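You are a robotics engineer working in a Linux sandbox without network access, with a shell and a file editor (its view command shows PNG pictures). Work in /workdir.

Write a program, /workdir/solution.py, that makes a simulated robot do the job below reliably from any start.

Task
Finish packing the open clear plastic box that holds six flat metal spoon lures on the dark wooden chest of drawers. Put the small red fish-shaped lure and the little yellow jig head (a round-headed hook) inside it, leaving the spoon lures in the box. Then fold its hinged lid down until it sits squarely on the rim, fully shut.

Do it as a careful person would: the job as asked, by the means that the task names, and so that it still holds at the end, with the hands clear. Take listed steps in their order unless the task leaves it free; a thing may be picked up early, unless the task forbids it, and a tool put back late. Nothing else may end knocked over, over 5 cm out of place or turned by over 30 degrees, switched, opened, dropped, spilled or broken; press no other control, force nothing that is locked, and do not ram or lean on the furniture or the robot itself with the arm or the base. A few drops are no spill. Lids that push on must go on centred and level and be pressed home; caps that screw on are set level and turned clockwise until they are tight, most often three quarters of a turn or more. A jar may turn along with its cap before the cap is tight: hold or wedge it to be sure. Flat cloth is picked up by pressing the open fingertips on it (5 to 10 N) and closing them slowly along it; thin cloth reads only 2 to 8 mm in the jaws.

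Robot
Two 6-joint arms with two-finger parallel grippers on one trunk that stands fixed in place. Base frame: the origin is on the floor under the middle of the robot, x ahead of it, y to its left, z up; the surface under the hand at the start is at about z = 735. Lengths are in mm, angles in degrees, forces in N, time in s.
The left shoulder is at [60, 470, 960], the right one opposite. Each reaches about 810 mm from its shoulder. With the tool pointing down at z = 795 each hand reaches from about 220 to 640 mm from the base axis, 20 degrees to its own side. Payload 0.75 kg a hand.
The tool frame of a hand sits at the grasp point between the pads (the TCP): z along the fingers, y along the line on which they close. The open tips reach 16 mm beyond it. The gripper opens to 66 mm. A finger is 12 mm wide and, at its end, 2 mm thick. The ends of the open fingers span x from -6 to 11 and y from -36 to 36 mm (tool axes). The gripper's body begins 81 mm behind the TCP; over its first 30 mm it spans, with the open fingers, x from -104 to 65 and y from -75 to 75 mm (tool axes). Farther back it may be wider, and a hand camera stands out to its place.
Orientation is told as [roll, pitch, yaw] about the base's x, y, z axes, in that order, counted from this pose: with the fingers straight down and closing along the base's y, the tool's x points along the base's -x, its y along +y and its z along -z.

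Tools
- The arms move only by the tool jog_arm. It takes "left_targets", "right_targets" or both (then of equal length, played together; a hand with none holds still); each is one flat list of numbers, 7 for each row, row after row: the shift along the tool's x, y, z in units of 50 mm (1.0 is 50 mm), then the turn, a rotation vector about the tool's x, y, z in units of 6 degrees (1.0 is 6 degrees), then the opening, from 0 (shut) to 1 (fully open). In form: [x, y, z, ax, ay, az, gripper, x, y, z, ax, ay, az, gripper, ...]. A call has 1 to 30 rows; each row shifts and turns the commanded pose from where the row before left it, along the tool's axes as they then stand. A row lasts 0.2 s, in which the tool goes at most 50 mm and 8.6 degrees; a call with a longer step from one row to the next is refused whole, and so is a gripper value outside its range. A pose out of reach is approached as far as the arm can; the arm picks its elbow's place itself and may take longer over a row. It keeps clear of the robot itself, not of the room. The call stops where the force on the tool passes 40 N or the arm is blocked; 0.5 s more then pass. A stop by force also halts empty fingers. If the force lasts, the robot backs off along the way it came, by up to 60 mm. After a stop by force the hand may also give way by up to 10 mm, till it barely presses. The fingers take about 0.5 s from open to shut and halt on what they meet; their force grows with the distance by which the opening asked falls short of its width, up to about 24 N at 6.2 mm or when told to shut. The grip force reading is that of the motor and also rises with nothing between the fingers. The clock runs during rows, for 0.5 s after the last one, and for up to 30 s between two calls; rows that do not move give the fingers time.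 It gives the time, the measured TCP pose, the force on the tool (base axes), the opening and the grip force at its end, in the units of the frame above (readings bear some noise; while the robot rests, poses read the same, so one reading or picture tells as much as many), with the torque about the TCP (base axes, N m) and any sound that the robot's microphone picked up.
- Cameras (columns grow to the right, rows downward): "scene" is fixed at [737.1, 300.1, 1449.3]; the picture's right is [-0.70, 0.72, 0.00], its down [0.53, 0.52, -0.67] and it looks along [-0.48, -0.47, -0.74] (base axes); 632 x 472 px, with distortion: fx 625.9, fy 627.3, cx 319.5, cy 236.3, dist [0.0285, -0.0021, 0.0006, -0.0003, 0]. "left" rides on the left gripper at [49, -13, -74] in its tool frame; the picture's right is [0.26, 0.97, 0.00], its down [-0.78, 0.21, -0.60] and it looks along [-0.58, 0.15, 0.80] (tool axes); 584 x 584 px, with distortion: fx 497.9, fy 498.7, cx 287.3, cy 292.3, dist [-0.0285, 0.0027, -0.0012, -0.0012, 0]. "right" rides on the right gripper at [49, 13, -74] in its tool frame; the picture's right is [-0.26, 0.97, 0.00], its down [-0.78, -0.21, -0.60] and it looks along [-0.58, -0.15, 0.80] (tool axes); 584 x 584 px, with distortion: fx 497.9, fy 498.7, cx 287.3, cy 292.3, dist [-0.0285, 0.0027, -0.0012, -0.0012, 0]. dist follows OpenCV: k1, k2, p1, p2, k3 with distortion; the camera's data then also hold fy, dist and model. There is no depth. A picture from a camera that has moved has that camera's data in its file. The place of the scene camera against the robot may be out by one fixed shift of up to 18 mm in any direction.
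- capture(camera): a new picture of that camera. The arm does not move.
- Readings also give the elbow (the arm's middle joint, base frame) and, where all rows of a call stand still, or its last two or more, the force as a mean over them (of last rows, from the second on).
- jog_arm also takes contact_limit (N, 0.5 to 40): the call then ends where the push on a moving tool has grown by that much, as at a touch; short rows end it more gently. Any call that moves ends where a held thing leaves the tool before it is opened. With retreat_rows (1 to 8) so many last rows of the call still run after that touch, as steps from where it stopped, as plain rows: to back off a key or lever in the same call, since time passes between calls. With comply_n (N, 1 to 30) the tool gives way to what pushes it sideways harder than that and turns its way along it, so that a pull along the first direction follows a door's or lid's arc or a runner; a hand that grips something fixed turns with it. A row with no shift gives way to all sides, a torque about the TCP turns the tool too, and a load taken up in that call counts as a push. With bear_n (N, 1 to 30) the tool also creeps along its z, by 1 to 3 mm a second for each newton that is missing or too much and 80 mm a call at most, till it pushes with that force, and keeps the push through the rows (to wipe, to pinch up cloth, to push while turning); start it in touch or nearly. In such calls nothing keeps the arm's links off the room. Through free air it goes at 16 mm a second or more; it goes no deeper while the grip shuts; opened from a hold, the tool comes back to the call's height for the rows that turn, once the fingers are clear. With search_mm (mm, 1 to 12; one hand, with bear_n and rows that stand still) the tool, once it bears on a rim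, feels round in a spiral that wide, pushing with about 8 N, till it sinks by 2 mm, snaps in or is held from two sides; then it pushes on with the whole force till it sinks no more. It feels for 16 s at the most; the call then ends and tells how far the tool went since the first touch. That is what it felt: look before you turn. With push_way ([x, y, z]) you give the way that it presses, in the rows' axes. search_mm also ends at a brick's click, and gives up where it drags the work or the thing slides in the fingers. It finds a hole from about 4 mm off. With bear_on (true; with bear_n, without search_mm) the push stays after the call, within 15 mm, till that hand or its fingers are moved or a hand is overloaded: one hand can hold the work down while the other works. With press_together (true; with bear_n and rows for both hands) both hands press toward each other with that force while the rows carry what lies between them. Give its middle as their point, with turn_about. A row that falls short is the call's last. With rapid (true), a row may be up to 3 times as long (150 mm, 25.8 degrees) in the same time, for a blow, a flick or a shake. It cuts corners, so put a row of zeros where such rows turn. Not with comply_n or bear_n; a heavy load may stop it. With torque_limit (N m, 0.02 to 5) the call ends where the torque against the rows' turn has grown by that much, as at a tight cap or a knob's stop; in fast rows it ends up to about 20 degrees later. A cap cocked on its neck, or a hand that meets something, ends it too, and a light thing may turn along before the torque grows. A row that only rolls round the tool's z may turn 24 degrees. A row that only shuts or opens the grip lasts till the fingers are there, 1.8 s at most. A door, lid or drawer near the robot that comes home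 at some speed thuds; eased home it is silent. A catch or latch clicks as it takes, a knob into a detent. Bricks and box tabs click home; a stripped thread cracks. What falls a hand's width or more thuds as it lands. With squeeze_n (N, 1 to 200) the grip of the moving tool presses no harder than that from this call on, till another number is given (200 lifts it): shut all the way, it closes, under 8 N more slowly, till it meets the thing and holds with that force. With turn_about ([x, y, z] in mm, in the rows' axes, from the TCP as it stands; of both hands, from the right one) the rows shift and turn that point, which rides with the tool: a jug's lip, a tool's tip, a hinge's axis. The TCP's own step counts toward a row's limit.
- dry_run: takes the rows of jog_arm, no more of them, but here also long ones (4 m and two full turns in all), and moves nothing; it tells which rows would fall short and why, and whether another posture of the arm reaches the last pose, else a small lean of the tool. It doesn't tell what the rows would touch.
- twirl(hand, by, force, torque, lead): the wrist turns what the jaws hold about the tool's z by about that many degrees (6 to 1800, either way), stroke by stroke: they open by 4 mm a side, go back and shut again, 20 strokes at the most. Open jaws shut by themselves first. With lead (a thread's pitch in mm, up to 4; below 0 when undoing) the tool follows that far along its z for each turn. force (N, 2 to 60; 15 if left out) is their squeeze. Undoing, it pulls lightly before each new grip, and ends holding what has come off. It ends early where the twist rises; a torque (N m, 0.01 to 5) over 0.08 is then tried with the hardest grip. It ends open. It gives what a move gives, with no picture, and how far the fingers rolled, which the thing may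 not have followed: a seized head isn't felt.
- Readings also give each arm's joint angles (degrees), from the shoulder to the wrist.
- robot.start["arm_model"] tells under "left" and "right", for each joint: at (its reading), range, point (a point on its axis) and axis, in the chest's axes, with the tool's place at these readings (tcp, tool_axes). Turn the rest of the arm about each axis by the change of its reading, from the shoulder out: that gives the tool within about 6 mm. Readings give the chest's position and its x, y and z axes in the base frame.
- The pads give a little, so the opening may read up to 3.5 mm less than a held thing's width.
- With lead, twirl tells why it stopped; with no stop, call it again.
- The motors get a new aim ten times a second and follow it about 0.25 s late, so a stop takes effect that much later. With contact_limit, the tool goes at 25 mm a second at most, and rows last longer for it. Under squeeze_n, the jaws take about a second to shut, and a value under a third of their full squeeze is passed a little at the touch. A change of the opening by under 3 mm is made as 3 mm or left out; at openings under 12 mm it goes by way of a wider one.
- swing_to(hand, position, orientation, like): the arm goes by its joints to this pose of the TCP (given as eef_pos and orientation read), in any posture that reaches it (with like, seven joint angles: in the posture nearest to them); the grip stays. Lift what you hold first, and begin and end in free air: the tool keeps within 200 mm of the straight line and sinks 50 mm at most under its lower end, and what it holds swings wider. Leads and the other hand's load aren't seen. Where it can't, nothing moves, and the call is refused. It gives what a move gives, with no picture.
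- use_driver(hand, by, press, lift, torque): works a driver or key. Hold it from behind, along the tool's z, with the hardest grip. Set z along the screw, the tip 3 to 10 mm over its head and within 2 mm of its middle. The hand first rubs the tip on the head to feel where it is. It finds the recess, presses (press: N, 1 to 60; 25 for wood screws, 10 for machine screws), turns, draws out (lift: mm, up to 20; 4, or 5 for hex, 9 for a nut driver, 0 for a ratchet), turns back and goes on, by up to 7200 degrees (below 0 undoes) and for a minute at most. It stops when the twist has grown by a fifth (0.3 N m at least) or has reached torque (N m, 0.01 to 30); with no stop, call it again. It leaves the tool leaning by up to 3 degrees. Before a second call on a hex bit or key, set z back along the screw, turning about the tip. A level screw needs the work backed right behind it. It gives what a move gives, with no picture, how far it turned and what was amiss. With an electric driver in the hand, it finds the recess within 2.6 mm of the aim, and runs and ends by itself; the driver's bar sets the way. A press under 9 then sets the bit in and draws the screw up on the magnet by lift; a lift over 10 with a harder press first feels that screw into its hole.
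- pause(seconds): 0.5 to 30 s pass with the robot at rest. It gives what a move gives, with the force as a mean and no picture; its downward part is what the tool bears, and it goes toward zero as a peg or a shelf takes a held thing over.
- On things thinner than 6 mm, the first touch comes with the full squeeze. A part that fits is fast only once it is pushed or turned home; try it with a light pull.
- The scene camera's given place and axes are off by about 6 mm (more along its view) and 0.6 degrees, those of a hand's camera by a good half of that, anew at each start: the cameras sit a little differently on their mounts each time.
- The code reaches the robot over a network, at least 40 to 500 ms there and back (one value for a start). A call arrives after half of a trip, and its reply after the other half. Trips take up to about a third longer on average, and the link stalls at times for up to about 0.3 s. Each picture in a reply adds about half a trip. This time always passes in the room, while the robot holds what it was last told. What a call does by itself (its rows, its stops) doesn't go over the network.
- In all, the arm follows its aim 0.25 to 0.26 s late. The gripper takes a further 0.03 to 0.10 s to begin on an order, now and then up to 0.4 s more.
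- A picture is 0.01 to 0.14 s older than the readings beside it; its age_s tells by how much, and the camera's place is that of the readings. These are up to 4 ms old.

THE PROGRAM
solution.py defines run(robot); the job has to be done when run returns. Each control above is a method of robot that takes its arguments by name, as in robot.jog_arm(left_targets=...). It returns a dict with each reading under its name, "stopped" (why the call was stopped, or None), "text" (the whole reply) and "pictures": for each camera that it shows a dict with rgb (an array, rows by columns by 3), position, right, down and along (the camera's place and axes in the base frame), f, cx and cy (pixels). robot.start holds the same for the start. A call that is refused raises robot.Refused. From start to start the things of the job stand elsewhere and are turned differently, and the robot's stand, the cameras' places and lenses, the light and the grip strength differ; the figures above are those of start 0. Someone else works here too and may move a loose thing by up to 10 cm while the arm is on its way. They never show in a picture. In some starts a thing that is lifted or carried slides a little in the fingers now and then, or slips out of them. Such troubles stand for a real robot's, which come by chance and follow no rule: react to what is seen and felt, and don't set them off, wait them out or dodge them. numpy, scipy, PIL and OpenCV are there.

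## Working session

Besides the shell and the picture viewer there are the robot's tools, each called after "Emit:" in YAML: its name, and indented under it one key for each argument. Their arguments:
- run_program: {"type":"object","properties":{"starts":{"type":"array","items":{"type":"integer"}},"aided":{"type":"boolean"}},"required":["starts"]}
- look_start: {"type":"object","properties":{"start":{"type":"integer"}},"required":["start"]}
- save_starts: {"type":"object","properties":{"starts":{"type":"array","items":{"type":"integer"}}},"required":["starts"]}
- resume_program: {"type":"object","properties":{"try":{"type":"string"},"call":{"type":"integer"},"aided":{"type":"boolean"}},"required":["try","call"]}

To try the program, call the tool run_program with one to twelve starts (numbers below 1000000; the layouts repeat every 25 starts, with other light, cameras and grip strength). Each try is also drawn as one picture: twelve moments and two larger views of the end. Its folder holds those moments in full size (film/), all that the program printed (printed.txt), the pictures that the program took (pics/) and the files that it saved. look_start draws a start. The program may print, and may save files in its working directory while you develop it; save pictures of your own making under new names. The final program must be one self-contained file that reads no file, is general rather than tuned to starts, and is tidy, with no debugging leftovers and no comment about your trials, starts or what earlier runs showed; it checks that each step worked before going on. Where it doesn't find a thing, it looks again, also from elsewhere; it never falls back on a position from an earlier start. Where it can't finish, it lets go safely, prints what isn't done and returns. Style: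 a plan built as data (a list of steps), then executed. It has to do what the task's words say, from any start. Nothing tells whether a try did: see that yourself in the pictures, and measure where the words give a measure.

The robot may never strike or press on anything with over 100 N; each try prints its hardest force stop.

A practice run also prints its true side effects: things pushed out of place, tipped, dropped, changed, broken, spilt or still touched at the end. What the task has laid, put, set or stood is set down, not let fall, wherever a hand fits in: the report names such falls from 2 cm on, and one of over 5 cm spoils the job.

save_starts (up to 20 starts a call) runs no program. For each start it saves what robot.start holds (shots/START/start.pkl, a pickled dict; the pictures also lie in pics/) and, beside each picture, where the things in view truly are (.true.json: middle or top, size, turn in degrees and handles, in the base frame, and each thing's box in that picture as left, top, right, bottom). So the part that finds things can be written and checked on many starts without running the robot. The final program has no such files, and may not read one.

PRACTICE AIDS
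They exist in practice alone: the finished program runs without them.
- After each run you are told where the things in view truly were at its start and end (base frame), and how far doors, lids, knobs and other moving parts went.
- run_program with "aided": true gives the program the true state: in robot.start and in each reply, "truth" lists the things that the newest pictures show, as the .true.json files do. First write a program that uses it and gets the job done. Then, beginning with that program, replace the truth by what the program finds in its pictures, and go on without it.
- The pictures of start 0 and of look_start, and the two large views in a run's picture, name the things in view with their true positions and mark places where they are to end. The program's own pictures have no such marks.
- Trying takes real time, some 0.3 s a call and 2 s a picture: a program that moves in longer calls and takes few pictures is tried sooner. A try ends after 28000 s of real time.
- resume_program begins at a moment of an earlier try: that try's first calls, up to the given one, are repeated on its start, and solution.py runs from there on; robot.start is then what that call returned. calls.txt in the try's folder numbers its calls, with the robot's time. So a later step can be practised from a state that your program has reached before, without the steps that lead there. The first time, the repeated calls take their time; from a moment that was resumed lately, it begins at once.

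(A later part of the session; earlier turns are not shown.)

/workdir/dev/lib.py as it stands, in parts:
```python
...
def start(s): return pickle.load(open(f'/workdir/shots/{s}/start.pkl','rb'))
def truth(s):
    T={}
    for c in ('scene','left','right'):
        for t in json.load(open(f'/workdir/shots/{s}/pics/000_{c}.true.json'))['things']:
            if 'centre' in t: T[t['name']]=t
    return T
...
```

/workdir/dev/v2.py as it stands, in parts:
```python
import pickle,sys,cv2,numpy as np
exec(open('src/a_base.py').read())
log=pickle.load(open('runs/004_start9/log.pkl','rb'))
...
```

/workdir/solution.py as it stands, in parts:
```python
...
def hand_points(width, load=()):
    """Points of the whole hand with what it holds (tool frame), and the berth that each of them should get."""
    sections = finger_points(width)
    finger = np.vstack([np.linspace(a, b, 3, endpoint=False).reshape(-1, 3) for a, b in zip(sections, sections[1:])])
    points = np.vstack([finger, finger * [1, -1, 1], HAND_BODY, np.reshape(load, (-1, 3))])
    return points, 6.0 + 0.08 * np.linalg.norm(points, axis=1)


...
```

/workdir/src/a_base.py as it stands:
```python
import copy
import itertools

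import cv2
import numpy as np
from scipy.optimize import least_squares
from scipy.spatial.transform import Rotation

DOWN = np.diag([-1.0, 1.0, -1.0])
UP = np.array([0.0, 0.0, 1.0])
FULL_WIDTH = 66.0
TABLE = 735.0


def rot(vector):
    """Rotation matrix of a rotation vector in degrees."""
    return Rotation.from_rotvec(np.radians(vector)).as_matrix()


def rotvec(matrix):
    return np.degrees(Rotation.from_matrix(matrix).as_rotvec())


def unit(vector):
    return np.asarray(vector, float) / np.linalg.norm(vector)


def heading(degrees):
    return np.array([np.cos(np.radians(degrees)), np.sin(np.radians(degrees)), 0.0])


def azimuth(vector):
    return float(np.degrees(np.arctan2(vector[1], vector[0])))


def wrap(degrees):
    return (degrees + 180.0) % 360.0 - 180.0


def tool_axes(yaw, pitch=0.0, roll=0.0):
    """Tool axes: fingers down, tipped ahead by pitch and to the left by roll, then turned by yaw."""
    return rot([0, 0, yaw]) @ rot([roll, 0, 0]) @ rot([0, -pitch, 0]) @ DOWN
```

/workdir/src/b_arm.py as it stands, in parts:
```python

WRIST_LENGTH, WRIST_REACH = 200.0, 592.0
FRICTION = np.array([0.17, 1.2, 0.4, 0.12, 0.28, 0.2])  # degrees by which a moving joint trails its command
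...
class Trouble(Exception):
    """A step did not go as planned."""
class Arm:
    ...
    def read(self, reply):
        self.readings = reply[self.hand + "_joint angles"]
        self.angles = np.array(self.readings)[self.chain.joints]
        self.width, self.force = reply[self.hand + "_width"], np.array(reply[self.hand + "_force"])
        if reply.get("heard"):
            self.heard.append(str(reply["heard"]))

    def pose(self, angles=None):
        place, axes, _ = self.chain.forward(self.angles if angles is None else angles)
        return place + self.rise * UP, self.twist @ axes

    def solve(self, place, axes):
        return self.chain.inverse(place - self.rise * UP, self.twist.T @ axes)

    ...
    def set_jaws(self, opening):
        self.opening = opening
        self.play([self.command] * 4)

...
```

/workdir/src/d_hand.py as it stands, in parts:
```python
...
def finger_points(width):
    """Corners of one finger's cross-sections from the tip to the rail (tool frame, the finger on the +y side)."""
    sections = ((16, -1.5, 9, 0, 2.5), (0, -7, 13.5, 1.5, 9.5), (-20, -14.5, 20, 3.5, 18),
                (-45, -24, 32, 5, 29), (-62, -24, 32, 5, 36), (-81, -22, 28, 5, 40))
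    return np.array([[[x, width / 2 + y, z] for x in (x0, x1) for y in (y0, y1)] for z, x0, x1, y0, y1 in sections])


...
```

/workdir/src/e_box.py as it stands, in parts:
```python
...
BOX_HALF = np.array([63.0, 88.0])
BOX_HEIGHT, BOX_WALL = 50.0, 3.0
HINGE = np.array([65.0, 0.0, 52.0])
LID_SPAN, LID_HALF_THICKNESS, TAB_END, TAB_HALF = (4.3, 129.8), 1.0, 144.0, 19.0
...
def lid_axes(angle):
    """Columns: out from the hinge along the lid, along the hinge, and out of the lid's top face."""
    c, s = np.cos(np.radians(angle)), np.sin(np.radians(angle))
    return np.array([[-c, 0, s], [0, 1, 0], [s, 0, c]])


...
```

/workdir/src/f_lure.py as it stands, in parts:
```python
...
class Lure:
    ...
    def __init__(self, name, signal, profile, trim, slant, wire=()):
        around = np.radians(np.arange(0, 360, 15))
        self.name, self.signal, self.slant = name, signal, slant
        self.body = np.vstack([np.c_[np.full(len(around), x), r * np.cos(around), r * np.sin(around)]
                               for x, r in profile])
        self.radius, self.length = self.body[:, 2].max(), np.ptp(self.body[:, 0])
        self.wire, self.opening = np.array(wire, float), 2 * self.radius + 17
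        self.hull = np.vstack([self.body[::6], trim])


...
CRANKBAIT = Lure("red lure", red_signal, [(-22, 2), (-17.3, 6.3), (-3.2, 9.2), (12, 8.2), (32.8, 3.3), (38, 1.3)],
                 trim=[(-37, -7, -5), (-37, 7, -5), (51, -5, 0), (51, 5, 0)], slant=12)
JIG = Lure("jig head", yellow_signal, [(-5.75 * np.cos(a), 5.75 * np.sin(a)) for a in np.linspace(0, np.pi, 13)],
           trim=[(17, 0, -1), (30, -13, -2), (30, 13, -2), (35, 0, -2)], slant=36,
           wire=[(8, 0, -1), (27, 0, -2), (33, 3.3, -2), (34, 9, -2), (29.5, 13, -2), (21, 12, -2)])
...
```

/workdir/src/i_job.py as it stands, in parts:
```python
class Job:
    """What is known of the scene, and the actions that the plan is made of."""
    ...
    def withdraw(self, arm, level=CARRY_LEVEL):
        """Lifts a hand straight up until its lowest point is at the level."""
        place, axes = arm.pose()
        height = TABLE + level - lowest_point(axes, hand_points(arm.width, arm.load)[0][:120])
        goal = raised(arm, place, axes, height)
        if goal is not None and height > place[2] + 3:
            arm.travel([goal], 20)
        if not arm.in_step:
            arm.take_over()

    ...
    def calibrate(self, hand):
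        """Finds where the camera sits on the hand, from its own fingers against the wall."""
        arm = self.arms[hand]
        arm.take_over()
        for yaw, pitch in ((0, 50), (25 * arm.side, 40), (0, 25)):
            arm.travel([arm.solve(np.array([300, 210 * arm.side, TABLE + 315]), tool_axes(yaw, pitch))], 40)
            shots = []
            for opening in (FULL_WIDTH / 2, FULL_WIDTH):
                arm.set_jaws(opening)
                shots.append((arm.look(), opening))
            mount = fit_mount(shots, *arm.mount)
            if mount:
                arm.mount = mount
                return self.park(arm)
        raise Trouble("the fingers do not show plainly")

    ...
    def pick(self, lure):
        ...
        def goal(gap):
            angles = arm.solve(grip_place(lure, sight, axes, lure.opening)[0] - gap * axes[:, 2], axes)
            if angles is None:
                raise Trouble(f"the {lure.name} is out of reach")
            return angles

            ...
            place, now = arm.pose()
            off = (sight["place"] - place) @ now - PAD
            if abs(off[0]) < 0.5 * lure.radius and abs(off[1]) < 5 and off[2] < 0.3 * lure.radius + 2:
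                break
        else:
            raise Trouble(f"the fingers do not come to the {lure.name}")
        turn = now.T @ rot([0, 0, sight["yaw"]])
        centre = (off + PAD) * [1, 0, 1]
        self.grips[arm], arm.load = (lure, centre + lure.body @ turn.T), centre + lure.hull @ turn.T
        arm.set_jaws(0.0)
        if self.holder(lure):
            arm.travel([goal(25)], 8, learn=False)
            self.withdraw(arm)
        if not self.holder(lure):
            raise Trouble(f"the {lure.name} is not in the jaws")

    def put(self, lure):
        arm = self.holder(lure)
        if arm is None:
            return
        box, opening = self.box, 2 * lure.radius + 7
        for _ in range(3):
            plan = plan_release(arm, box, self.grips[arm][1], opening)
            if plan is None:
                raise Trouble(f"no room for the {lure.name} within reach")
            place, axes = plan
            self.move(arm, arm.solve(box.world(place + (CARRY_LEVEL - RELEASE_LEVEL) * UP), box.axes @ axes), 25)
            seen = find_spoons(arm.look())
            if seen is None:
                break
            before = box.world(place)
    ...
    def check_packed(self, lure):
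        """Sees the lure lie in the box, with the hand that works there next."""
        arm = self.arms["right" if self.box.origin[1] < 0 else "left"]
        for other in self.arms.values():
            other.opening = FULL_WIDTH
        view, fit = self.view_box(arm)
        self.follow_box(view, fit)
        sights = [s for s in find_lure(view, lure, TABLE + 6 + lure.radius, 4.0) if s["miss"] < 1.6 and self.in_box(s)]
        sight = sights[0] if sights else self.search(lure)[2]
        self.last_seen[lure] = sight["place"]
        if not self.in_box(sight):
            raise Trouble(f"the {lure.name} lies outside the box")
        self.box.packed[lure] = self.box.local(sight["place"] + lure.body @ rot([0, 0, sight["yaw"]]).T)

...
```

```bash
cd /workdir; cat > src/g_room.py <<'E'


def block_points(x, y, z, spacing=17.0):
    """Points on the faces of a block given by its three spans."""
    grid = np.stack(np.meshgrid(*(np.linspace(a, b, int((b - a) / spacing) + 2) for a, b in (x, y, z))), -1)
    return np.unique(np.vstack([grid.take(end, axis).reshape(-1, 3) for axis in range(3) for end in (0, -1)]), axis=0)


def block_distance(points, low, high):
    x, y, z = (np.maximum(np.maximum(low[k] - points[..., k], points[..., k] - high[k]), 0) for k in range(3))
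    return np.sqrt(x * x + y * y + z * z)


# The gripper behind its fingers (tool frame): rail, long bracket and wrist; and the camera's housing (camera frame).
HAND_BODY = np.vstack([block_points((-28, 44), (-75, 75), (-111, -79)), block_points((-120, -30), (-26, 26), (-145, -92)),
                       block_points((-35, 35), (-35, 35), (-235, -111), 36)])
CAMERA_BODY = block_points((-25, 25), (-22, 22), (-26, 0), 12)


def fingers(width):
    """Points on both fingers (tool frame)."""
    sections = finger_points(width)
    finger = np.vstack([np.linspace(a, b, 3, endpoint=False).reshape(-1, 3) for a, b in zip(sections, sections[1:])])
    return np.vstack([finger, finger * [1, -1, 1]])


def hand_shape(arm, width):
    """Points of the whole hand with what it holds (tool frame), and the berth that each of them should get."""
    points = np.vstack([fingers(width), HAND_BODY, arm.mount[0] + CAMERA_BODY @ arm.mount[1].T])
    berth = np.r_[5.0 + 0.065 * np.linalg.norm(points, axis=1), np.full(len(arm.load), 5.0)]
    return np.vstack([points, arm.load]), berth


def lowest_point(axes, points):
    return float((points @ axes[2]).min())


class Box:
    """Where the box stands, how far its lid is open, and the place and heading (box frame) of lures seen in it."""

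    def __init__(self, origin, yaw, angle):
        self.origin, self.yaw, self.angle, self.packed = np.array(origin, float), yaw, angle, {}

    @property
    def axes(self):
        return rot([0, 0, self.yaw])

    def world(self, points):
        return self.origin + np.asarray(points, float) @ self.axes.T

    def local(self, points):
        return (np.asarray(points, float) - self.origin) @ self.axes

    def room(self, places, axes, shape):
        """By how much (mm) a hand at these places keeps more than its berth from all that it must not touch.

        That is the walls, the lid, the packed lures, the robot's own plate and the unseen space behind the box.
        """
        points = np.asarray(places)[..., None, :] + shape[0] @ axes.T
        local, far = self.local(points), 2000.0
        flat = (local - HINGE) @ lid_axes(self.angle)
        beside = np.maximum(np.abs(local[..., 0]) - BOX_HALF[0], np.abs(local[..., 1]) - BOX_HALF[1])
        gaps = [np.hypot(np.maximum(np.maximum(beside, -BOX_WALL - beside), 0), np.maximum(local[..., 2] - BOX_HEIGHT, 0)),
                block_distance(flat, [0, -BOX_HALF[1], -1.5], [LID_SPAN[1], BOX_HALF[1], 1.5]),
                block_distance(flat, [0, -TAB_HALF, -1.5], [TAB_END, TAB_HALF, 1.5]),
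                block_distance(points, [-far, -far, -far], [210, far, 845]),
                block_distance(local, [175, -far, -far], [far, far, 200])]
        gaps += [block_distance((local - place) @ rot([0, 0, yaw]), lure.body.min(0), lure.body.max(0))
                 for lure, (place, yaw) in self.packed.items()]
        return (np.min(gaps, 0) - shape[1]).min(-1)
E
cat > src/h_plan.py <<'E'


PAD = np.array([3.3, 0.0, 8.5])  # where a lure's axis should lie between the fingertips (tool frame)
FINGERTIP = np.array([3.8, 0.0, 16.0])
HOVER = 70.0  # a grasp is approached from this far back along the fingers
CARRY_LEVEL, RELEASE_LEVEL, CLUTTER_LEVEL = 72.0, 10.0, 42.0  # heights of the hand's lowest point over the table


def cheapest(options, judge):
    """The cheapest result of (base cost, option) pairs; judge(option, budget) gives (extra cost, result) or None."""
    best = (np.inf, None)
    for cost, option in sorted(options, key=lambda pair: pair[0]):
        if cost >= best[0]:
            break
        verdict = judge(option, best[0] - cost)
        if verdict and cost + verdict[0] < best[0]:
            best = cost + verdict[0], verdict[1]
    return best[1]


def crowding(room):
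    """Cost of a clearance: nothing with room to spare, and forbidding when over 3 mm of the berth are lost."""
    return np.where(room > -3, 1.5 * np.maximum(0, 7 - room) + 6 * np.maximum(0, -room), np.inf)


def plan_view(arm, box, target, distance, yaw):
    """Joint angles from which the hand's camera sees the target from about that distance and heading."""
    shape = hand_shape(arm, FULL_WIDTH)

    def judge(option, _):
        turn, pitch, roll, extra = option
        axes = tool_axes(yaw + turn, pitch, roll)
        place = target - axes @ (arm.mount[0] + (distance + extra) * arm.mount[1] @ unit([0, -0.18, 1]))
        angles = arm.solve(place, axes) if box is None or box.room(place, axes, shape) > 12 else None
        return None if angles is None else (0, angles)

    options = itertools.product((0, -20, 20, -40, 40), (0, 10, 20, -10), (0, -10, 10, -20, 20), (0, 40, 80))
    return cheapest([(np.abs(option) @ [0.3, 1, 1, 0.2], option) for option in options], judge)


def grip_place(lure, sight, axes):
    """Tool place that has the lure between the pads, and how far it stays back to keep a fingertip off the ground."""
    back = max(0.0, -lowest_point(axes, fingers(lure.opening) - PAD) - lure.radius - 1.8)
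    return sight["place"] - axes @ (PAD + [0, 0, back]), back


def plan_grip(arm, box, lure, sight, clutter):
    """Tool axes for taking the lure across its axis, clear of the box and of what lies round it."""
    shape, (spots, weights) = hand_shape(arm, lure.opening), clutter

    def judge(axes, budget):
        place, back = grip_place(lure, sight, axes)
        cost = 4 * back + crowding(box.room(place - np.outer([0, 35, HOVER], axes[:, 2]), axes, shape).min())
        if len(spots):
            low = place + shape[0] @ axes.T
            gaps = np.linalg.norm(spots[:, None, :2] - low[low[:, 2] < TABLE + 36, :2], axis=2).min(1)
            cost += 0.03 * weights @ np.maximum(0, 10 - gaps)
        if cost >= budget or back > 4 or any(arm.solve(place - gap * axes[:, 2], axes) is None for gap in (-4, HOVER + 8)):
            return None
        return cost, axes

    # An arm that has to lean to reach into the box leans a little here, too, so that the lure stays near level.
    lean = np.degrees(np.arcsin(np.clip((np.linalg.norm((box.origin - arm.shoulder)[:2]) - 610) / WRIST_LENGTH, 0, 0.6)))
    outward, options = azimuth(sight["place"] - arm.shoulder), []
    for flip, slant, pitch, roll in itertools.product((0, 180), np.linspace(-lure.slant, lure.slant, 7),
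                                                      range(-20, 31, 5), range(-15, 16, 5)):
        yaw = sight["yaw"] + flip + slant
        cost = 12 * (slant / lure.slant) ** 2 + 0.4 * abs(abs(pitch) - lean / 2) + abs(roll) + 0.04 * abs(wrap(yaw - outward))
        options.append((cost, tool_axes(yaw, pitch, roll)))
    return cheapest(options, judge)


def plan_release(arm, box, body, opening):
    """Tool pose (box frame) at which the held body lies just over the spoons, level and in their gap if possible."""
    shape, lift = hand_shape(arm, opening), (CARRY_LEVEL - RELEASE_LEVEL) * UP
    spots = np.array(list(itertools.product(range(-35, 22, 7), range(-30, 55, 8), [0])), float)
    lowest, options = np.vstack([body, fingers(opening)]), []
    for yaw, pitch, roll in itertools.product(range(-180, 180, 12), range(-40, 41, 8), range(-20, 21, 10)):
        axes = tool_axes(yaw, pitch, roll)
        places = spots + np.r_[-(axes @ body.mean(0))[:2], RELEASE_LEVEL - lowest_point(axes, lowest)]
        places = places[np.linalg.norm(box.world(places - WRIST_LENGTH * axes[:, 2]) - arm.shoulder, axis=1) < WRIST_REACH - 6]
        if len(places):
            across = places[:, 1:2] + body[::8] @ axes[1]
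            on_spoons = (np.clip(across - 16, 0, 10) + 2 * np.clip(-12 - across, 0, 10)).mean(1)
            fall = places[0, 2] + axes[2] @ body.mean(0) - RELEASE_LEVEL
            turn = abs(wrap(yaw + box.yaw - azimuth(box.origin - arm.shoulder)))
            costs = 0.15 * abs(pitch) + 0.4 * abs(roll) + 0.03 * turn + 1.2 * fall + 0.6 * on_spoons
            options.append((costs.min(), (axes, places, costs - costs.min())))

    def judge(option, budget):
        axes, places, costs = option
        turned, room = box.axes @ axes, np.full(len(places), 99.0)
        for share in (0, 0.3, 0.6, 1):
            live = costs + crowding(room) < budget
            room[live] = np.minimum(room[live], box.room(box.world(places[live] + share * lift), turned, shape))
        costs = costs + crowding(room)
        for k in np.argsort(costs)[:4]:
            if costs[k] < budget and all(arm.solve(box.world(places[k] + up), turned) is not None for up in (0, lift)):
                return costs[k], (places[k], axes)
        return None

    return cheapest(options, judge)


def raised(arm, place, axes, height):
    """Joint angles for a pose lifted to a height, drawn in toward the shoulder as far as the reach demands."""
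    inward = unit((arm.shoulder - place) * [1, 1, 0])
    for pull in range(0, 121, 10):
        angles = arm.solve(np.r_[place[:2], max(height, place[2])] + pull * inward, axes)
        if angles is not None:
            return angles
    return None


def plan_route(arm, box, goal):
    """Joint goals that lead to the goal clear of the box and above what lies on the table, as low as may be."""
    shape = hand_shape(arm, max(arm.width, arm.opening))
    (a, a_axes), (b, b_axes) = arm.pose(), arm.pose(goal)
    back = (a + b) / 2 - 70 * box.axes[:, 0]

    def room(angles):
        place, axes = arm.pose(angles)
        return min(place[2] + lowest_point(axes, shape[0]) - TABLE - CLUTTER_LEVEL, box.room(place, axes, shape), 8.0)

    needed, best = min(room(arm.angles), room(goal)) - 1.5, (-np.inf, None)
    for lift in (0, 30, 60, 100, 150, 200):
        height = min(a[2], b[2]) + lift
        for middle in ([], [(a, b_axes)], [(b, a_axes)], [(back, a_axes), (back, b_axes)]):
            route = [raised(arm, *pose, height) for pose in [(a, a_axes), *middle, (b, b_axes)]] + [goal]
            if any(via is None for via in route):
                continue
            least = min(room(angles) for p, q in zip([arm.angles] + route, route)
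                        for angles in np.linspace(p, q, int(np.abs(q - p) @ [0.9, 0.9, 0.7, 0.3, 0.3, 0.2]) + 2))
            if least >= needed:
                return route
            best = max(best, (least, route), key=lambda pair: pair[0])
    if best[0] < needed - 8:
        raise Trouble(f"no clear way for the {arm.hand} hand")
    return best[1]


def plan_touch(arm, box, point):
    """Joint angles that put the shut fingertips at a point of the box's frame, as upright as the reach allows."""
    point = box.world(point)
    tipping = np.cross(unit((point - arm.shoulder) * [1, 1, 0]), UP)
    for lean in range(0, 46):
        axes = rot(lean * tipping) @ tool_axes(box.yaw)
        angles = arm.solve(point - axes @ FINGERTIP, axes)
        if angles is not None:
            return angles
    raise Trouble("the lid is out of reach")
E
python - <<'E'
s=open('/workdir/src/i_job.py').read()
s=s.replace("lowest_point(axes, hand_points(arm.width, arm.load)[0][:120])","lowest_point(axes, np.vstack([fingers(arm.width), arm.load]))")
s=s.replace("grip_place(lure, sight, axes, lure.opening)","grip_place(lure, sight, axes)")
s=s.replace("""self.box.local(sight["place"] + lure.body @ rot([0, 0, sight["yaw"]]).T)""","""self.box.local(sight["place"]), sight["yaw"] - self.box.yaw""")
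open('/workdir/src/i_job.py','w').write(s)
E
cat > dev/p1.py <<'E'
exec(open('/workdir/dev/lib.py').read())
import time
class Fake:
    def __init__(s,st): s.start=st
def desc(R):
    y=azimuth(-R[:,0]); z=rot([0,0,-y])@R[:,2]; return 'y%4d p%3d r%3d'%(y,round(np.degrees(np.arcsin(z[0]))),round(np.degrees(np.arcsin(z[1]))))
for s in range(25):
    T=truth(s); job=Job(Fake(start(s))); c=T['clear lure box']['centre']; box=Box([c[0],c[1],735],10,100); out='%2d %d %4d'%(s,c[0],c[1])
    for lure,name,h in ((CRANKBAIT,'red crankbait','left'),(JIG,'yellow jig head','right')):
        arm=job.arms[h]; t=T[name]; sight=dict(place=np.array(t['centre'])+rot([0,0,t['yaw']])@([-8,0,0] if lure is CRANKBAIT else [-14,-4,1]),yaw=t['yaw'])
        t0=time.time(); R=plan_grip(arm,box,lure,sight,(np.zeros((0,3)),np.zeros(0))); t1=time.time()
        if R is None: out+=' NOGRIP'; continue
        p,back=grip_place(lure,sight,R); turn=R.T@rot([0,0,sight['yaw']]); body=PAD+lure.body@turn.T; r0=box.room(p,R,hand_shape(arm,lure.opening)); arm.load=PAD+lure.hull@turn.T
        P=plan_release(arm,box,body,2*lure.radius+7); t2=time.time()
        if P is None: out+=' NOREL'; continue
        arm.angles=raised(arm,p,R,735+88); arm.width=arm.opening=2*lure.radius
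        route=plan_route(arm,box,arm.solve(box.world(P[0]+62*UP),box.axes@P[1])); t3=time.time()
        out+=' | %s r%2.0f -> %s %s r%.0f top %d %.1fs'%(desc(R),r0,np.round(P[0]+P[1]@PAD).astype(int),desc(P[1]),box.room(box.world(P[0]),box.axes@P[1],hand_shape(arm,2*lure.radius+7)),max(arm.pose(q)[0][2] for q in route)-735,t3-t0)
        box.packed[lure]=(P[0]+P[1]@PAD)*[1,1,0]+[0,0,15],azimuth(P[1]@turn[:,0])
    print(out)
E
python dev/p1.py
```

```text
 0 485  -90 | y -19 p 30 r  0 r 6 -> [-12  30  41] y 108 p-24 r  0 r6 top 109 0.8s | y  48 p  0 r  0 r 9 -> [-7 -6 19] y  96 p  0 r-10 r3 top 89 2.6s
 1 385  -90 | y  19 p -5 r  0 r 9 -> [ 0 33 21] y -85 p  8 r 10 r4 top 117 0.8s | y  59 p  0 r  0 r 5 -> [-21 -22  18] y  84 p -8 r  0 r0 top 88 10.6s
 2 485  -90 | y -43 p 15 r  0 r20 -> [ 0 29 35] y  91 p-23 r-11 r7 top 102 0.7s | y  49 p  0 r  0 r73 -> [-21 -14  18] y 156 p  0 r  0 r1 top 87 2.6s
 3 385  -90 | y   5 p  5 r -5 r 4 -> [-1 33 21] y -85 p  8 r 10 r4 top 117 0.8s | y  57 p  0 r  0 r 9 -> [-28 -30  18] y-180 p  0 r  0 r4 top 88 9.1s
 4 485  -90 | y  33 p 15 r -5 r 4 -> [ 0 29 35] y  91 p-23 r-11 r7 top 102 0.8s | y 112 p  0 r  0 r57 -> [-21 -14  18] y 156 p  0 r  0 r1 top 87 2.7s
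 5 435  -90 | y 166 p-10 r  0 r20 -> [-14  10  23] y-177 p -7 r 20 r3 top 92 0.8s | y  98 p  0 r  0 r46 -> [-21  42  18] y  84 p -8 r  0 r1 top 88 5.3s
 6 435 -140 | y-139 p 15 r  0 r27 -> [-7 31 27] y  96 p-32 r  0 r-3 top 117 1.0s | y -12 p  0 r  0 r31 -> [-21 -30  18] y  84 p -8 r  0 r1 top 88 9.8s
 7 435  -90 | y  13 p 10 r  0 r30 -> [-1 11 27] y-174 p-14 r 21 r7 top 95 0.8s | y -59 p  0 r  0 r60 -> [-21  42  18] y  84 p -8 r  0 r1 top 88 4.2s
 8 435  -90 | y 136 p-10 r -5 r 7 -> [13 -1 26] y 162 p-31 r 12 r5 top 118 0.8s | y  86 p  0 r  0 r46 -> [-21  42  18] y -84 p -8 r  0 r1 top 88 6.3s
 9 435  -90 | y 166 p-10 r  0 r13 -> [ 6  0 25] y 162 p-31 r 12 r4 top 92 0.6s | y -12 p  0 r  0 r11 -> [-21  34  18] y  84 p -8 r  0 r1 top 88 5.0s
10 435  -90 | y -93 p-10 r  0 r 8 -> [-14  10  23] y-177 p -7 r 20 r3 top 147 0.9s | y -64 p  0 r  0 r58 -> [-21  42  18] y  84 p -8 r  0 r1 top 88 5.0s
11 385  -90 | y -71 p -5 r  0 r23 -> [ 0 33 21] y -85 p  8 r 10 r4 top 91 0.7s | y  82 p  0 r  0 r56 -> [-21  -6  18] y-168 p  0 r  0 r-1 top 88 8.4s
12 435  -90 | y-116 p-10 r  0 r27 -> [ 6  0 25] y 162 p-31 r 12 r4 top 92 0.6s | y  53 p  0 r  0 r48 -> [-21  42  18] y -84 p -8 r  0 r1 top 88 6.7s
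13 435  -90 | y -75 p-10 r  0 r 7 -> [-14  10  23] y-177 p -7 r 20 r3 top 92 0.7s | y  85 p  0 r  0 r50 -> [-21  42  18] y  84 p -8 r  0 r1 top 88 5.3s
14 435 -140 | y -68 p 15 r  0 r36 -> [-14  29  39] y  96 p-32 r  0 r4 top 106 0.6s | y  -9 p  0 r  0 r 7 -> [-21 -14  18] y -84 p -8 r  0 r1 top 88 5.7s
15 485  -90 | y  31 p 15 r  0 r18 -> [15 31 25] y  87 p-21 r-22 r0 top 117 1.2s | y  65 p  0 r  0 r 8 -> [-21  -6  18] y  96 p  8 r  0 r-0 top 89 3.7s
16 435  -90 | y  15 p-10 r  0 r29 -> [13  0 25] y 162 p-31 r 12 r4 top 117 0.7s | y  68 p  0 r  0 r38 -> [-21  42  18] y -84 p -8 r  0 r1 top 88 6.4s
17 435  -90 | y -53 p 10 r  0 r27 -> [-1 11 27] y-174 p-14 r 21 r7 top 95 0.7s | y -15 p  0 r  0 r 9 -> [-21  42  18] y -84 p -8 r  0 r1 top 88 6.7s
18 435  -90 | y 159 p-10 r  0 r15 -> [-14  10  23] y-177 p -7 r 20 r3 top 117 0.9s | y   9 p  0 r  0 r17 -> [-21  42  18] y  84 p -8 r  0 r1 top 88 5.3s
19 435  -90 | y 138 p-19 r 11 r 8 -> [ 0  9 23] y-174 p-14 r 21 r4 top 118 1.3s | y  15 p  0 r  0 r46 -> [-21  42  18] y  84 p -8 r  0 r1 top 88 5.4s
20 435  -90 | y-138 p-10 r  0 r12 -> [ 6  0 25] y 162 p-31 r 12 r4 top 92 0.6s | y  15 p  0 r  0 r18 -> [-21  34  18] y  84 p -8 r  0 r1 top 88 5.4s
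21 435 -140 NOREL | y  81 p  0 r  0 r46 -> [ 0  2 19] y 168 p-16 r  0 r8 top 88 1.0s
22 485  -90 | y 147 p-15 r  0 r16 -> [-6 14 39] y -72 p 32 r  0 r5 top 118 0.9s | y  25 p  0 r  0 r18 -> [-28 -30  18] y-180 p  0 r  0 r4 top 87 5.6s
23 435  -90 | y -41 p 15 r  0 r16 -> [-8 27 21] y -98 p 15 r 10 r0 top 92 1.1s | y  37 p  0 r  0 r41 -> [-21 -14  18] y -84 p -8 r  0 r1 top 88 4.9s
24 385  -90 | y  25 p  5 r  0 r 8 -> [-1 33 21] y -85 p  8 r 10 r4 top 91 0.7s | y  34 p  0 r  0 r 8 -> [-28 -30  18] y-180 p  0 r  0 r4 top 87 8.5s
```

```bash
cd /workdir; python - <<'E'
s=open('src/h_plan.py').read()
s=s.replace('''    """The cheapest result of (base cost, option) pairs; judge(option, budget) gives (extra cost, result) or None."""''','''    """The least (cost, result) of (base cost, option) pairs; judge(option, budget) gives (extra cost, result) or None."""''')
s=s.replace("""            best = cost + verdict[0], verdict[1]
    return best[1]
""","""            best = cost + verdict[0], verdict[1]
    return best
""")
s=s.replace("option) for option in options], judge)","option) for option in options], judge)[1]")
i=s.index('def grip_place'); j=s.index('def raised')
s=s[:i]+'''def plan_release(arm, box, lure, centre, turn):
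    """Cost and tool pose (box frame) for setting down a lure held at a centre and turn (tool frame).

    The lure is to lie just over the spoons, as level as may be, and rather in their gap than on them.
    """
    body, lift = centre + lure.body[::5] @ turn.T, (CARRY_LEVEL - RELEASE_LEVEL) * UP
    shape = hand_shape(arm, lure.release, centre + lure.hull @ turn.T)
    yaw, pitch, roll = np.array(list(itertools.product(range(-180, 180, 10), range(-36, 37, 6), range(-18, 19, 9)))).T
    axes = Rotation.from_euler("ZXY", np.c_[yaw, roll, -pitch], degrees=True).as_matrix() @ DOWN
    middle = axes @ body.mean(0)
    height = RELEASE_LEVEL - (axes[:, 2] @ np.vstack([body, fingers(lure.release)]).T).min(1)
    spots = np.array(list(itertools.product(range(-35, 22, 7), range(-26, 50, 7), [0])), float)
    places = spots + np.c_[-middle[:, :2], height][:, None]
    across = places[..., 1:2] + (axes[:, 1] @ body.T)[:, None]
    on_spoons = (np.clip(across - 16, 0, 10) + 3 * np.clip(-10 - across, 0, 10)).mean(-1)
    fall = height + middle[:, 2] - RELEASE_LEVEL - lure.radius
    wrist_turn = np.abs(wrap(yaw + box.yaw - azimuth(box.origin - arm.shoulder)))
    costs = (0.3 * np.abs(pitch) + 0.5 * np.abs(roll) + 0.02 * wrist_turn + fall + 0.2 * fall ** 2)[:, None] + 0.6 * on_spoons
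    reach = np.linalg.norm(box.world(places - WRIST_LENGTH * axes[:, None, :, 2]) - arm.shoulder, axis=-1)
    costs[reach > WRIST_REACH - 6] = np.inf

    def judge(k, budget):
        turned, extra, room = box.axes @ axes[k], costs[k] - costs[k].min(), np.full(len(spots), 99.0)
        for every, share in ((7, 0), (1, 0), (2, 0.3), (2, 0.6), (2, 1)):
            live = extra + crowding(room) < budget
            if not live.any():
                return None
            room[live] = np.minimum(room[live], box.room(box.world(places[k, live] + share * lift), turned,
                                                         [part[::every] for part in shape]))
        extra = extra + crowding(room)
        for n in np.argsort(extra)[:3]:
            if extra[n] < budget and all(arm.solve(box.world(places[k, n] + up), turned) is not None for up in (0, lift)):
                return extra[n], (places[k, n], axes[k])
        return None

    return cheapest(zip(costs.min(1), range(len(axes))), judge)


def grip_place(lure, sight, axes):
    """Tool place that has the lure between the pads, and how far it stays back to keep a fingertip off the ground."""
    back = max(0.0, -lowest_point(axes, fingers(lure.opening) - PAD) - lure.radius - 1.8)
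    return sight["place"] - axes @ (PAD + [0, 0, back]), back


def plan_grip(arm, box, lure, sight, clutter):
    """Tool axes for taking the lure across its axis, clear of what lies round it and fit for setting it down."""
    shape, (spots, weights) = hand_shape(arm, lure.opening), clutter

    @functools.cache
    def release_cost(flip, pitch):
        return plan_release(arm, box, lure, PAD, tool_axes(flip, pitch).T)[0] if lure.length > 3 * lure.radius else 0.0

    def judge(option, budget):
        flip, slant, pitch, roll = option
        axes = tool_axes(sight["yaw"] + flip + slant, pitch, roll)
        place, back = grip_place(lure, sight, axes)
        cost = 4 * back + crowding(box.room(place - np.outer([0, 35, HOVER], axes[:, 2]), axes, shape).min())
        if len(spots):
            low = place + shape[0] @ axes.T
            gaps = np.linalg.norm(spots[:, None, :2] - low[low[:, 2] < TABLE + 36, :2], axis=2).min(1)
            cost += 0.03 * weights @ np.maximum(0, 10 - gaps)
        if cost >= budget or back > 4 or any(arm.solve(place - gap * axes[:, 2], axes) is None for gap in (-4, HOVER + 8)):
            return None
        return cost + min(release_cost(flip, pitch), 300), axes

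    outward = azimuth(sight["place"] - arm.shoulder)
    options = itertools.product((0, 180), np.linspace(-lure.slant, lure.slant, 7), range(-24, 25, 8), range(-15, 16, 5))
    return cheapest([(12 * (slant / lure.slant) ** 2 + 0.4 * abs(pitch) + abs(roll)
                      + 0.04 * abs(wrap(sight["yaw"] + flip - outward)), (flip, slant, pitch, roll))
                     for flip, slant, pitch, roll in options], judge)[1]


'''+s[j:]
s=s.replace("hand_shape(arm, max(arm.width, arm.opening))","hand_shape(arm, max(arm.width, arm.opening), arm.load)")
open('src/h_plan.py','w').write(s)
s=open('src/g_room.py').read()
s=s.replace("def hand_shape(arm, width):","def hand_shape(arm, width, load=()):").replace("np.full(len(arm.load), 5.0)","np.full(len(load), 5.0)").replace("np.vstack([points, arm.load])","np.vstack([points, np.reshape(load, (-1, 3))])")
open('src/g_room.py','w').write(s)
s=open('src/f_lure.py').read()
s=s.replace("        self.wire, self.opening = np.array(wire, float), 2 * self.radius + 17\n","        self.opening, self.release = 2 * self.radius + 17, 2 * self.radius + 7\n        self.wire = np.array(wire, float)\n")
open('src/f_lure.py','w').write(s)
s=open('src/a_base.py').read().replace("import copy\n","import copy\nimport functools\n"); open('src/a_base.py','w').write(s)
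s=open('src/b_arm.py').read().replace("200.0, 592.0","200.0, 598.0"); open('src/b_arm.py','w').write(s)
s=open('src/i_job.py').read()
s=s.replace("(lure, centre + lure.body @ turn.T), centre","(lure, centre, turn), centre")
s=s.replace("box, opening = self.box, 2 * lure.radius + 7","box = self.box").replace("plan_release(arm, box, self.grips[arm][1], opening)","plan_release(arm, box, *self.grips[arm])[1]").replace("        arm.set_jaws(opening)\n        del","        arm.set_jaws(lure.release)\n        del")
open('src/i_job.py','w').write(s)
s=open('dev/p1.py').read()
s=s.replace("P=plan_release(arm,box,body,2*lure.radius+7)","P=plan_release(arm,box,lure,PAD,turn)[1]").replace("hand_shape(arm,2*lure.radius+7)","hand_shape(arm,lure.release,arm.load)")
open('dev/p1.py','w').write(s)
E
python - <<'E'
exec(open('/workdir/dev/lib.py').read())
print(np.abs(Rotation.from_euler("ZXY",[30,10,-20],degrees=True).as_matrix()@DOWN-tool_axes(30,20,10)).max())
E
python dev/p1.py
```

```text
1.1102230246251565e-16
 0 485  -90 | y 167 p-24 r  5 r 7 -> [20 22 23] y  89 p-26 r-21 r-0 top 117 5.3s | y  48 p  0 r  0 r 9 -> [-28  -5  18] y-180 p  0 r  0 r3 top 88 0.5s
 1 385  -90 | y  19 p  0 r  0 r 8 -> [-9 27 21] y 150 p-12 r  0 r0 top 117 2.8s | y  59 p  0 r  0 r 5 -> [-21  -5  18] y  89 p  0 r  0 r0 top 87 0.7s
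 2 485  -90 | y -52 p  0 r 10 r10 -> [-7 32 28] y  86 p-23 r-10 r2 top 96 5.4s | y  49 p  0 r  0 r73 -> [-21  -5  18] y -90 p -6 r  0 r0 top 88 0.8s
 3 385  -90 | y   5 p  8 r -5 r 5 -> [-7 36 20] y -90 p  6 r  9 r2 top 117 2.2s | y  57 p  0 r  0 r 9 -> [21 -5 19] y 160 p-24 r  0 r1 top 88 1.4s
 4 485  -90 | y  40 p  0 r-10 r 7 -> [-8 32 26] y  86 p-23 r-10 r-1 top 94 5.6s | y 112 p  0 r  0 r57 -> [-21 -12  18] y -89 p  0 r  0 r1 top 87 0.9s
 5 435  -90 | y 166 p  0 r  0 r14 -> [-13  32  23] y -80 p 18 r  0 r-0 top 94 4.1s | y  98 p  0 r  0 r46 -> [-21  -5  18] y -90 p -6 r  0 r0 top 88 0.9s
 6 435 -140 | y  40 p  0 r  0 r17 -> [ 8 32 30] y  94 p-29 r-10 r1 top 97 6.5s | y -12 p  0 r  0 r31 -> [-28 -12  18] y-180 p  0 r  0 r3 top 87 0.7s
 7 435  -90 | y  13 p  0 r  0 r14 -> [-1 16 23] y-176 p-11 r 18 r3 top 117 5.3s | y -59 p  0 r  0 r60 -> [-21  44  18] y  89 p  0 r  0 r1 top 87 1.0s
 8 435  -90 | y 141 p-16 r  0 r14 -> [18 12 21] y 140 p-30 r  0 r0 top 118 3.4s | y  86 p  0 r  0 r46 -> [-21  -5  18] y  89 p  0 r  0 r1 top 88 0.6s
 9 435  -90 | y 166 p  0 r  0 r 8 -> [-1  9 23] y 175 p-16 r 19 r3 top 117 4.7s | y -12 p  0 r  0 r11 -> [-21  44  18] y  89 p  0 r  0 r1 top 88 0.9s
10 435  -90 | y -93 p  0 r  0 r10 -> [-13  32  23] y -80 p 18 r  0 r-0 top 94 4.9s | y -64 p  0 r  0 r58 -> [-21  -5  18] y -90 p -6 r  0 r0 top 88 1.0s
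11 385  -90 | y -71 p  0 r  0 r26 -> [-9 27 21] y 150 p-12 r  0 r0 top 90 5.2s | y  82 p  0 r  0 r56 -> [-21  -5  18] y -89 p  0 r  0 r0 top 87 1.0s
12 435  -90 | y-116 p  0 r  0 r46 -> [-1 16 23] y-176 p-11 r 18 r3 top 91 6.8s | y  53 p  0 r  0 r48 -> [-21 -12  18] y  89 p  0 r  0 r1 top 88 0.8s
13 435  -90 | y -75 p  0 r  0 r13 -> [-13  32  23] y -80 p 18 r  0 r-0 top 94 5.9s | y  85 p  0 r  0 r50 -> [-21  -5  18] y -90 p -6 r  0 r0 top 88 0.9s
14 435 -140 | y -68 p  0 r  0 r23 -> [ 8 32 30] y  94 p-29 r-10 r1 top 117 6.1s | y  -9 p  0 r  0 r 7 -> [-14  -5  18] y-160 p -6 r  0 r4 top 88 0.6s
15 485  -90 | y-149 p  0 r  0 r25 -> [-7 32 26] y  86 p-23 r-10 r-0 top 94 6.6s | y  65 p  0 r  0 r 8 -> [-21  -5  18] y  80 p -6 r  0 r-0 top 88 0.7s
16 435  -90 | y  15 p  0 r  0 r49 -> [-1  9 23] y 175 p-16 r 19 r3 top 91 5.0s | y  68 p  0 r  0 r38 -> [-21  44  18] y -89 p  0 r  0 r1 top 88 1.0s
17 435  -90 | y -53 p  0 r  0 r11 -> [-2  7 26] y 153 p-23 r 10 r6 top 94 4.8s | y -15 p  0 r  0 r 9 -> [ 0 44 19] y -90 p  0 r  9 r1 top 89 1.7s
18 435  -90 | y 159 p  0 r  0 r 9 -> [-13  32  23] y -80 p 18 r  0 r-0 top 117 3.6s | y   9 p  0 r  0 r17 -> [-21  -5  18] y -90 p -6 r  0 r0 top 88 0.8s
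19 435  -90 | y 132 p -8 r 10 r 0 -> [ 4 12 22] y 130 p-24 r  0 r0 top 117 2.4s | y  15 p  0 r  0 r46 -> [-21 -12  18] y-170 p -6 r  0 r-0 top 88 1.3s
20 435  -90 | y  42 p  0 r  0 r17 -> [-13  32  23] y -80 p 18 r  0 r-0 top 94 5.8s | y  15 p  0 r  0 r18 -> [-21  -5  18] y -90 p -6 r  0 r0 top 88 0.9s
21 435 -140 | y 102 p -8 r  0 r 3 -> [ 8 18 29] y  93 p-35 r-11 r0 top 147 4.2s | y  81 p  0 r  0 r46 -> [-14  -5  18] y-160 p -6 r  0 r2 top 88 0.7s
22 485  -90 | y 151 p -8 r  0 r16 -> [ 7 28 22] y  94 p-29 r-10 r-2 top 117 4.1s | y  25 p  0 r  0 r18 -> [-21 -26  18] y  89 p  0 r  0 r-0 top 87 1.9s
23 435  -90 | y 147 p  0 r  0 r34 -> [-2  8 24] y 175 p-16 r 19 r4 top 117 5.5s | y  37 p  0 r  0 r41 -> [-21  44  18] y  89 p  0 r  0 r1 top 87 0.8s
24 385  -90 | y  24 p  8 r  0 r 9 -> [-7 36 20] y -90 p  6 r  9 r2 top 91 4.1s | y  34 p  0 r  0 r 8 -> [21 -5 19] y 160 p-24 r  0 r1 top 87 1.3s
```

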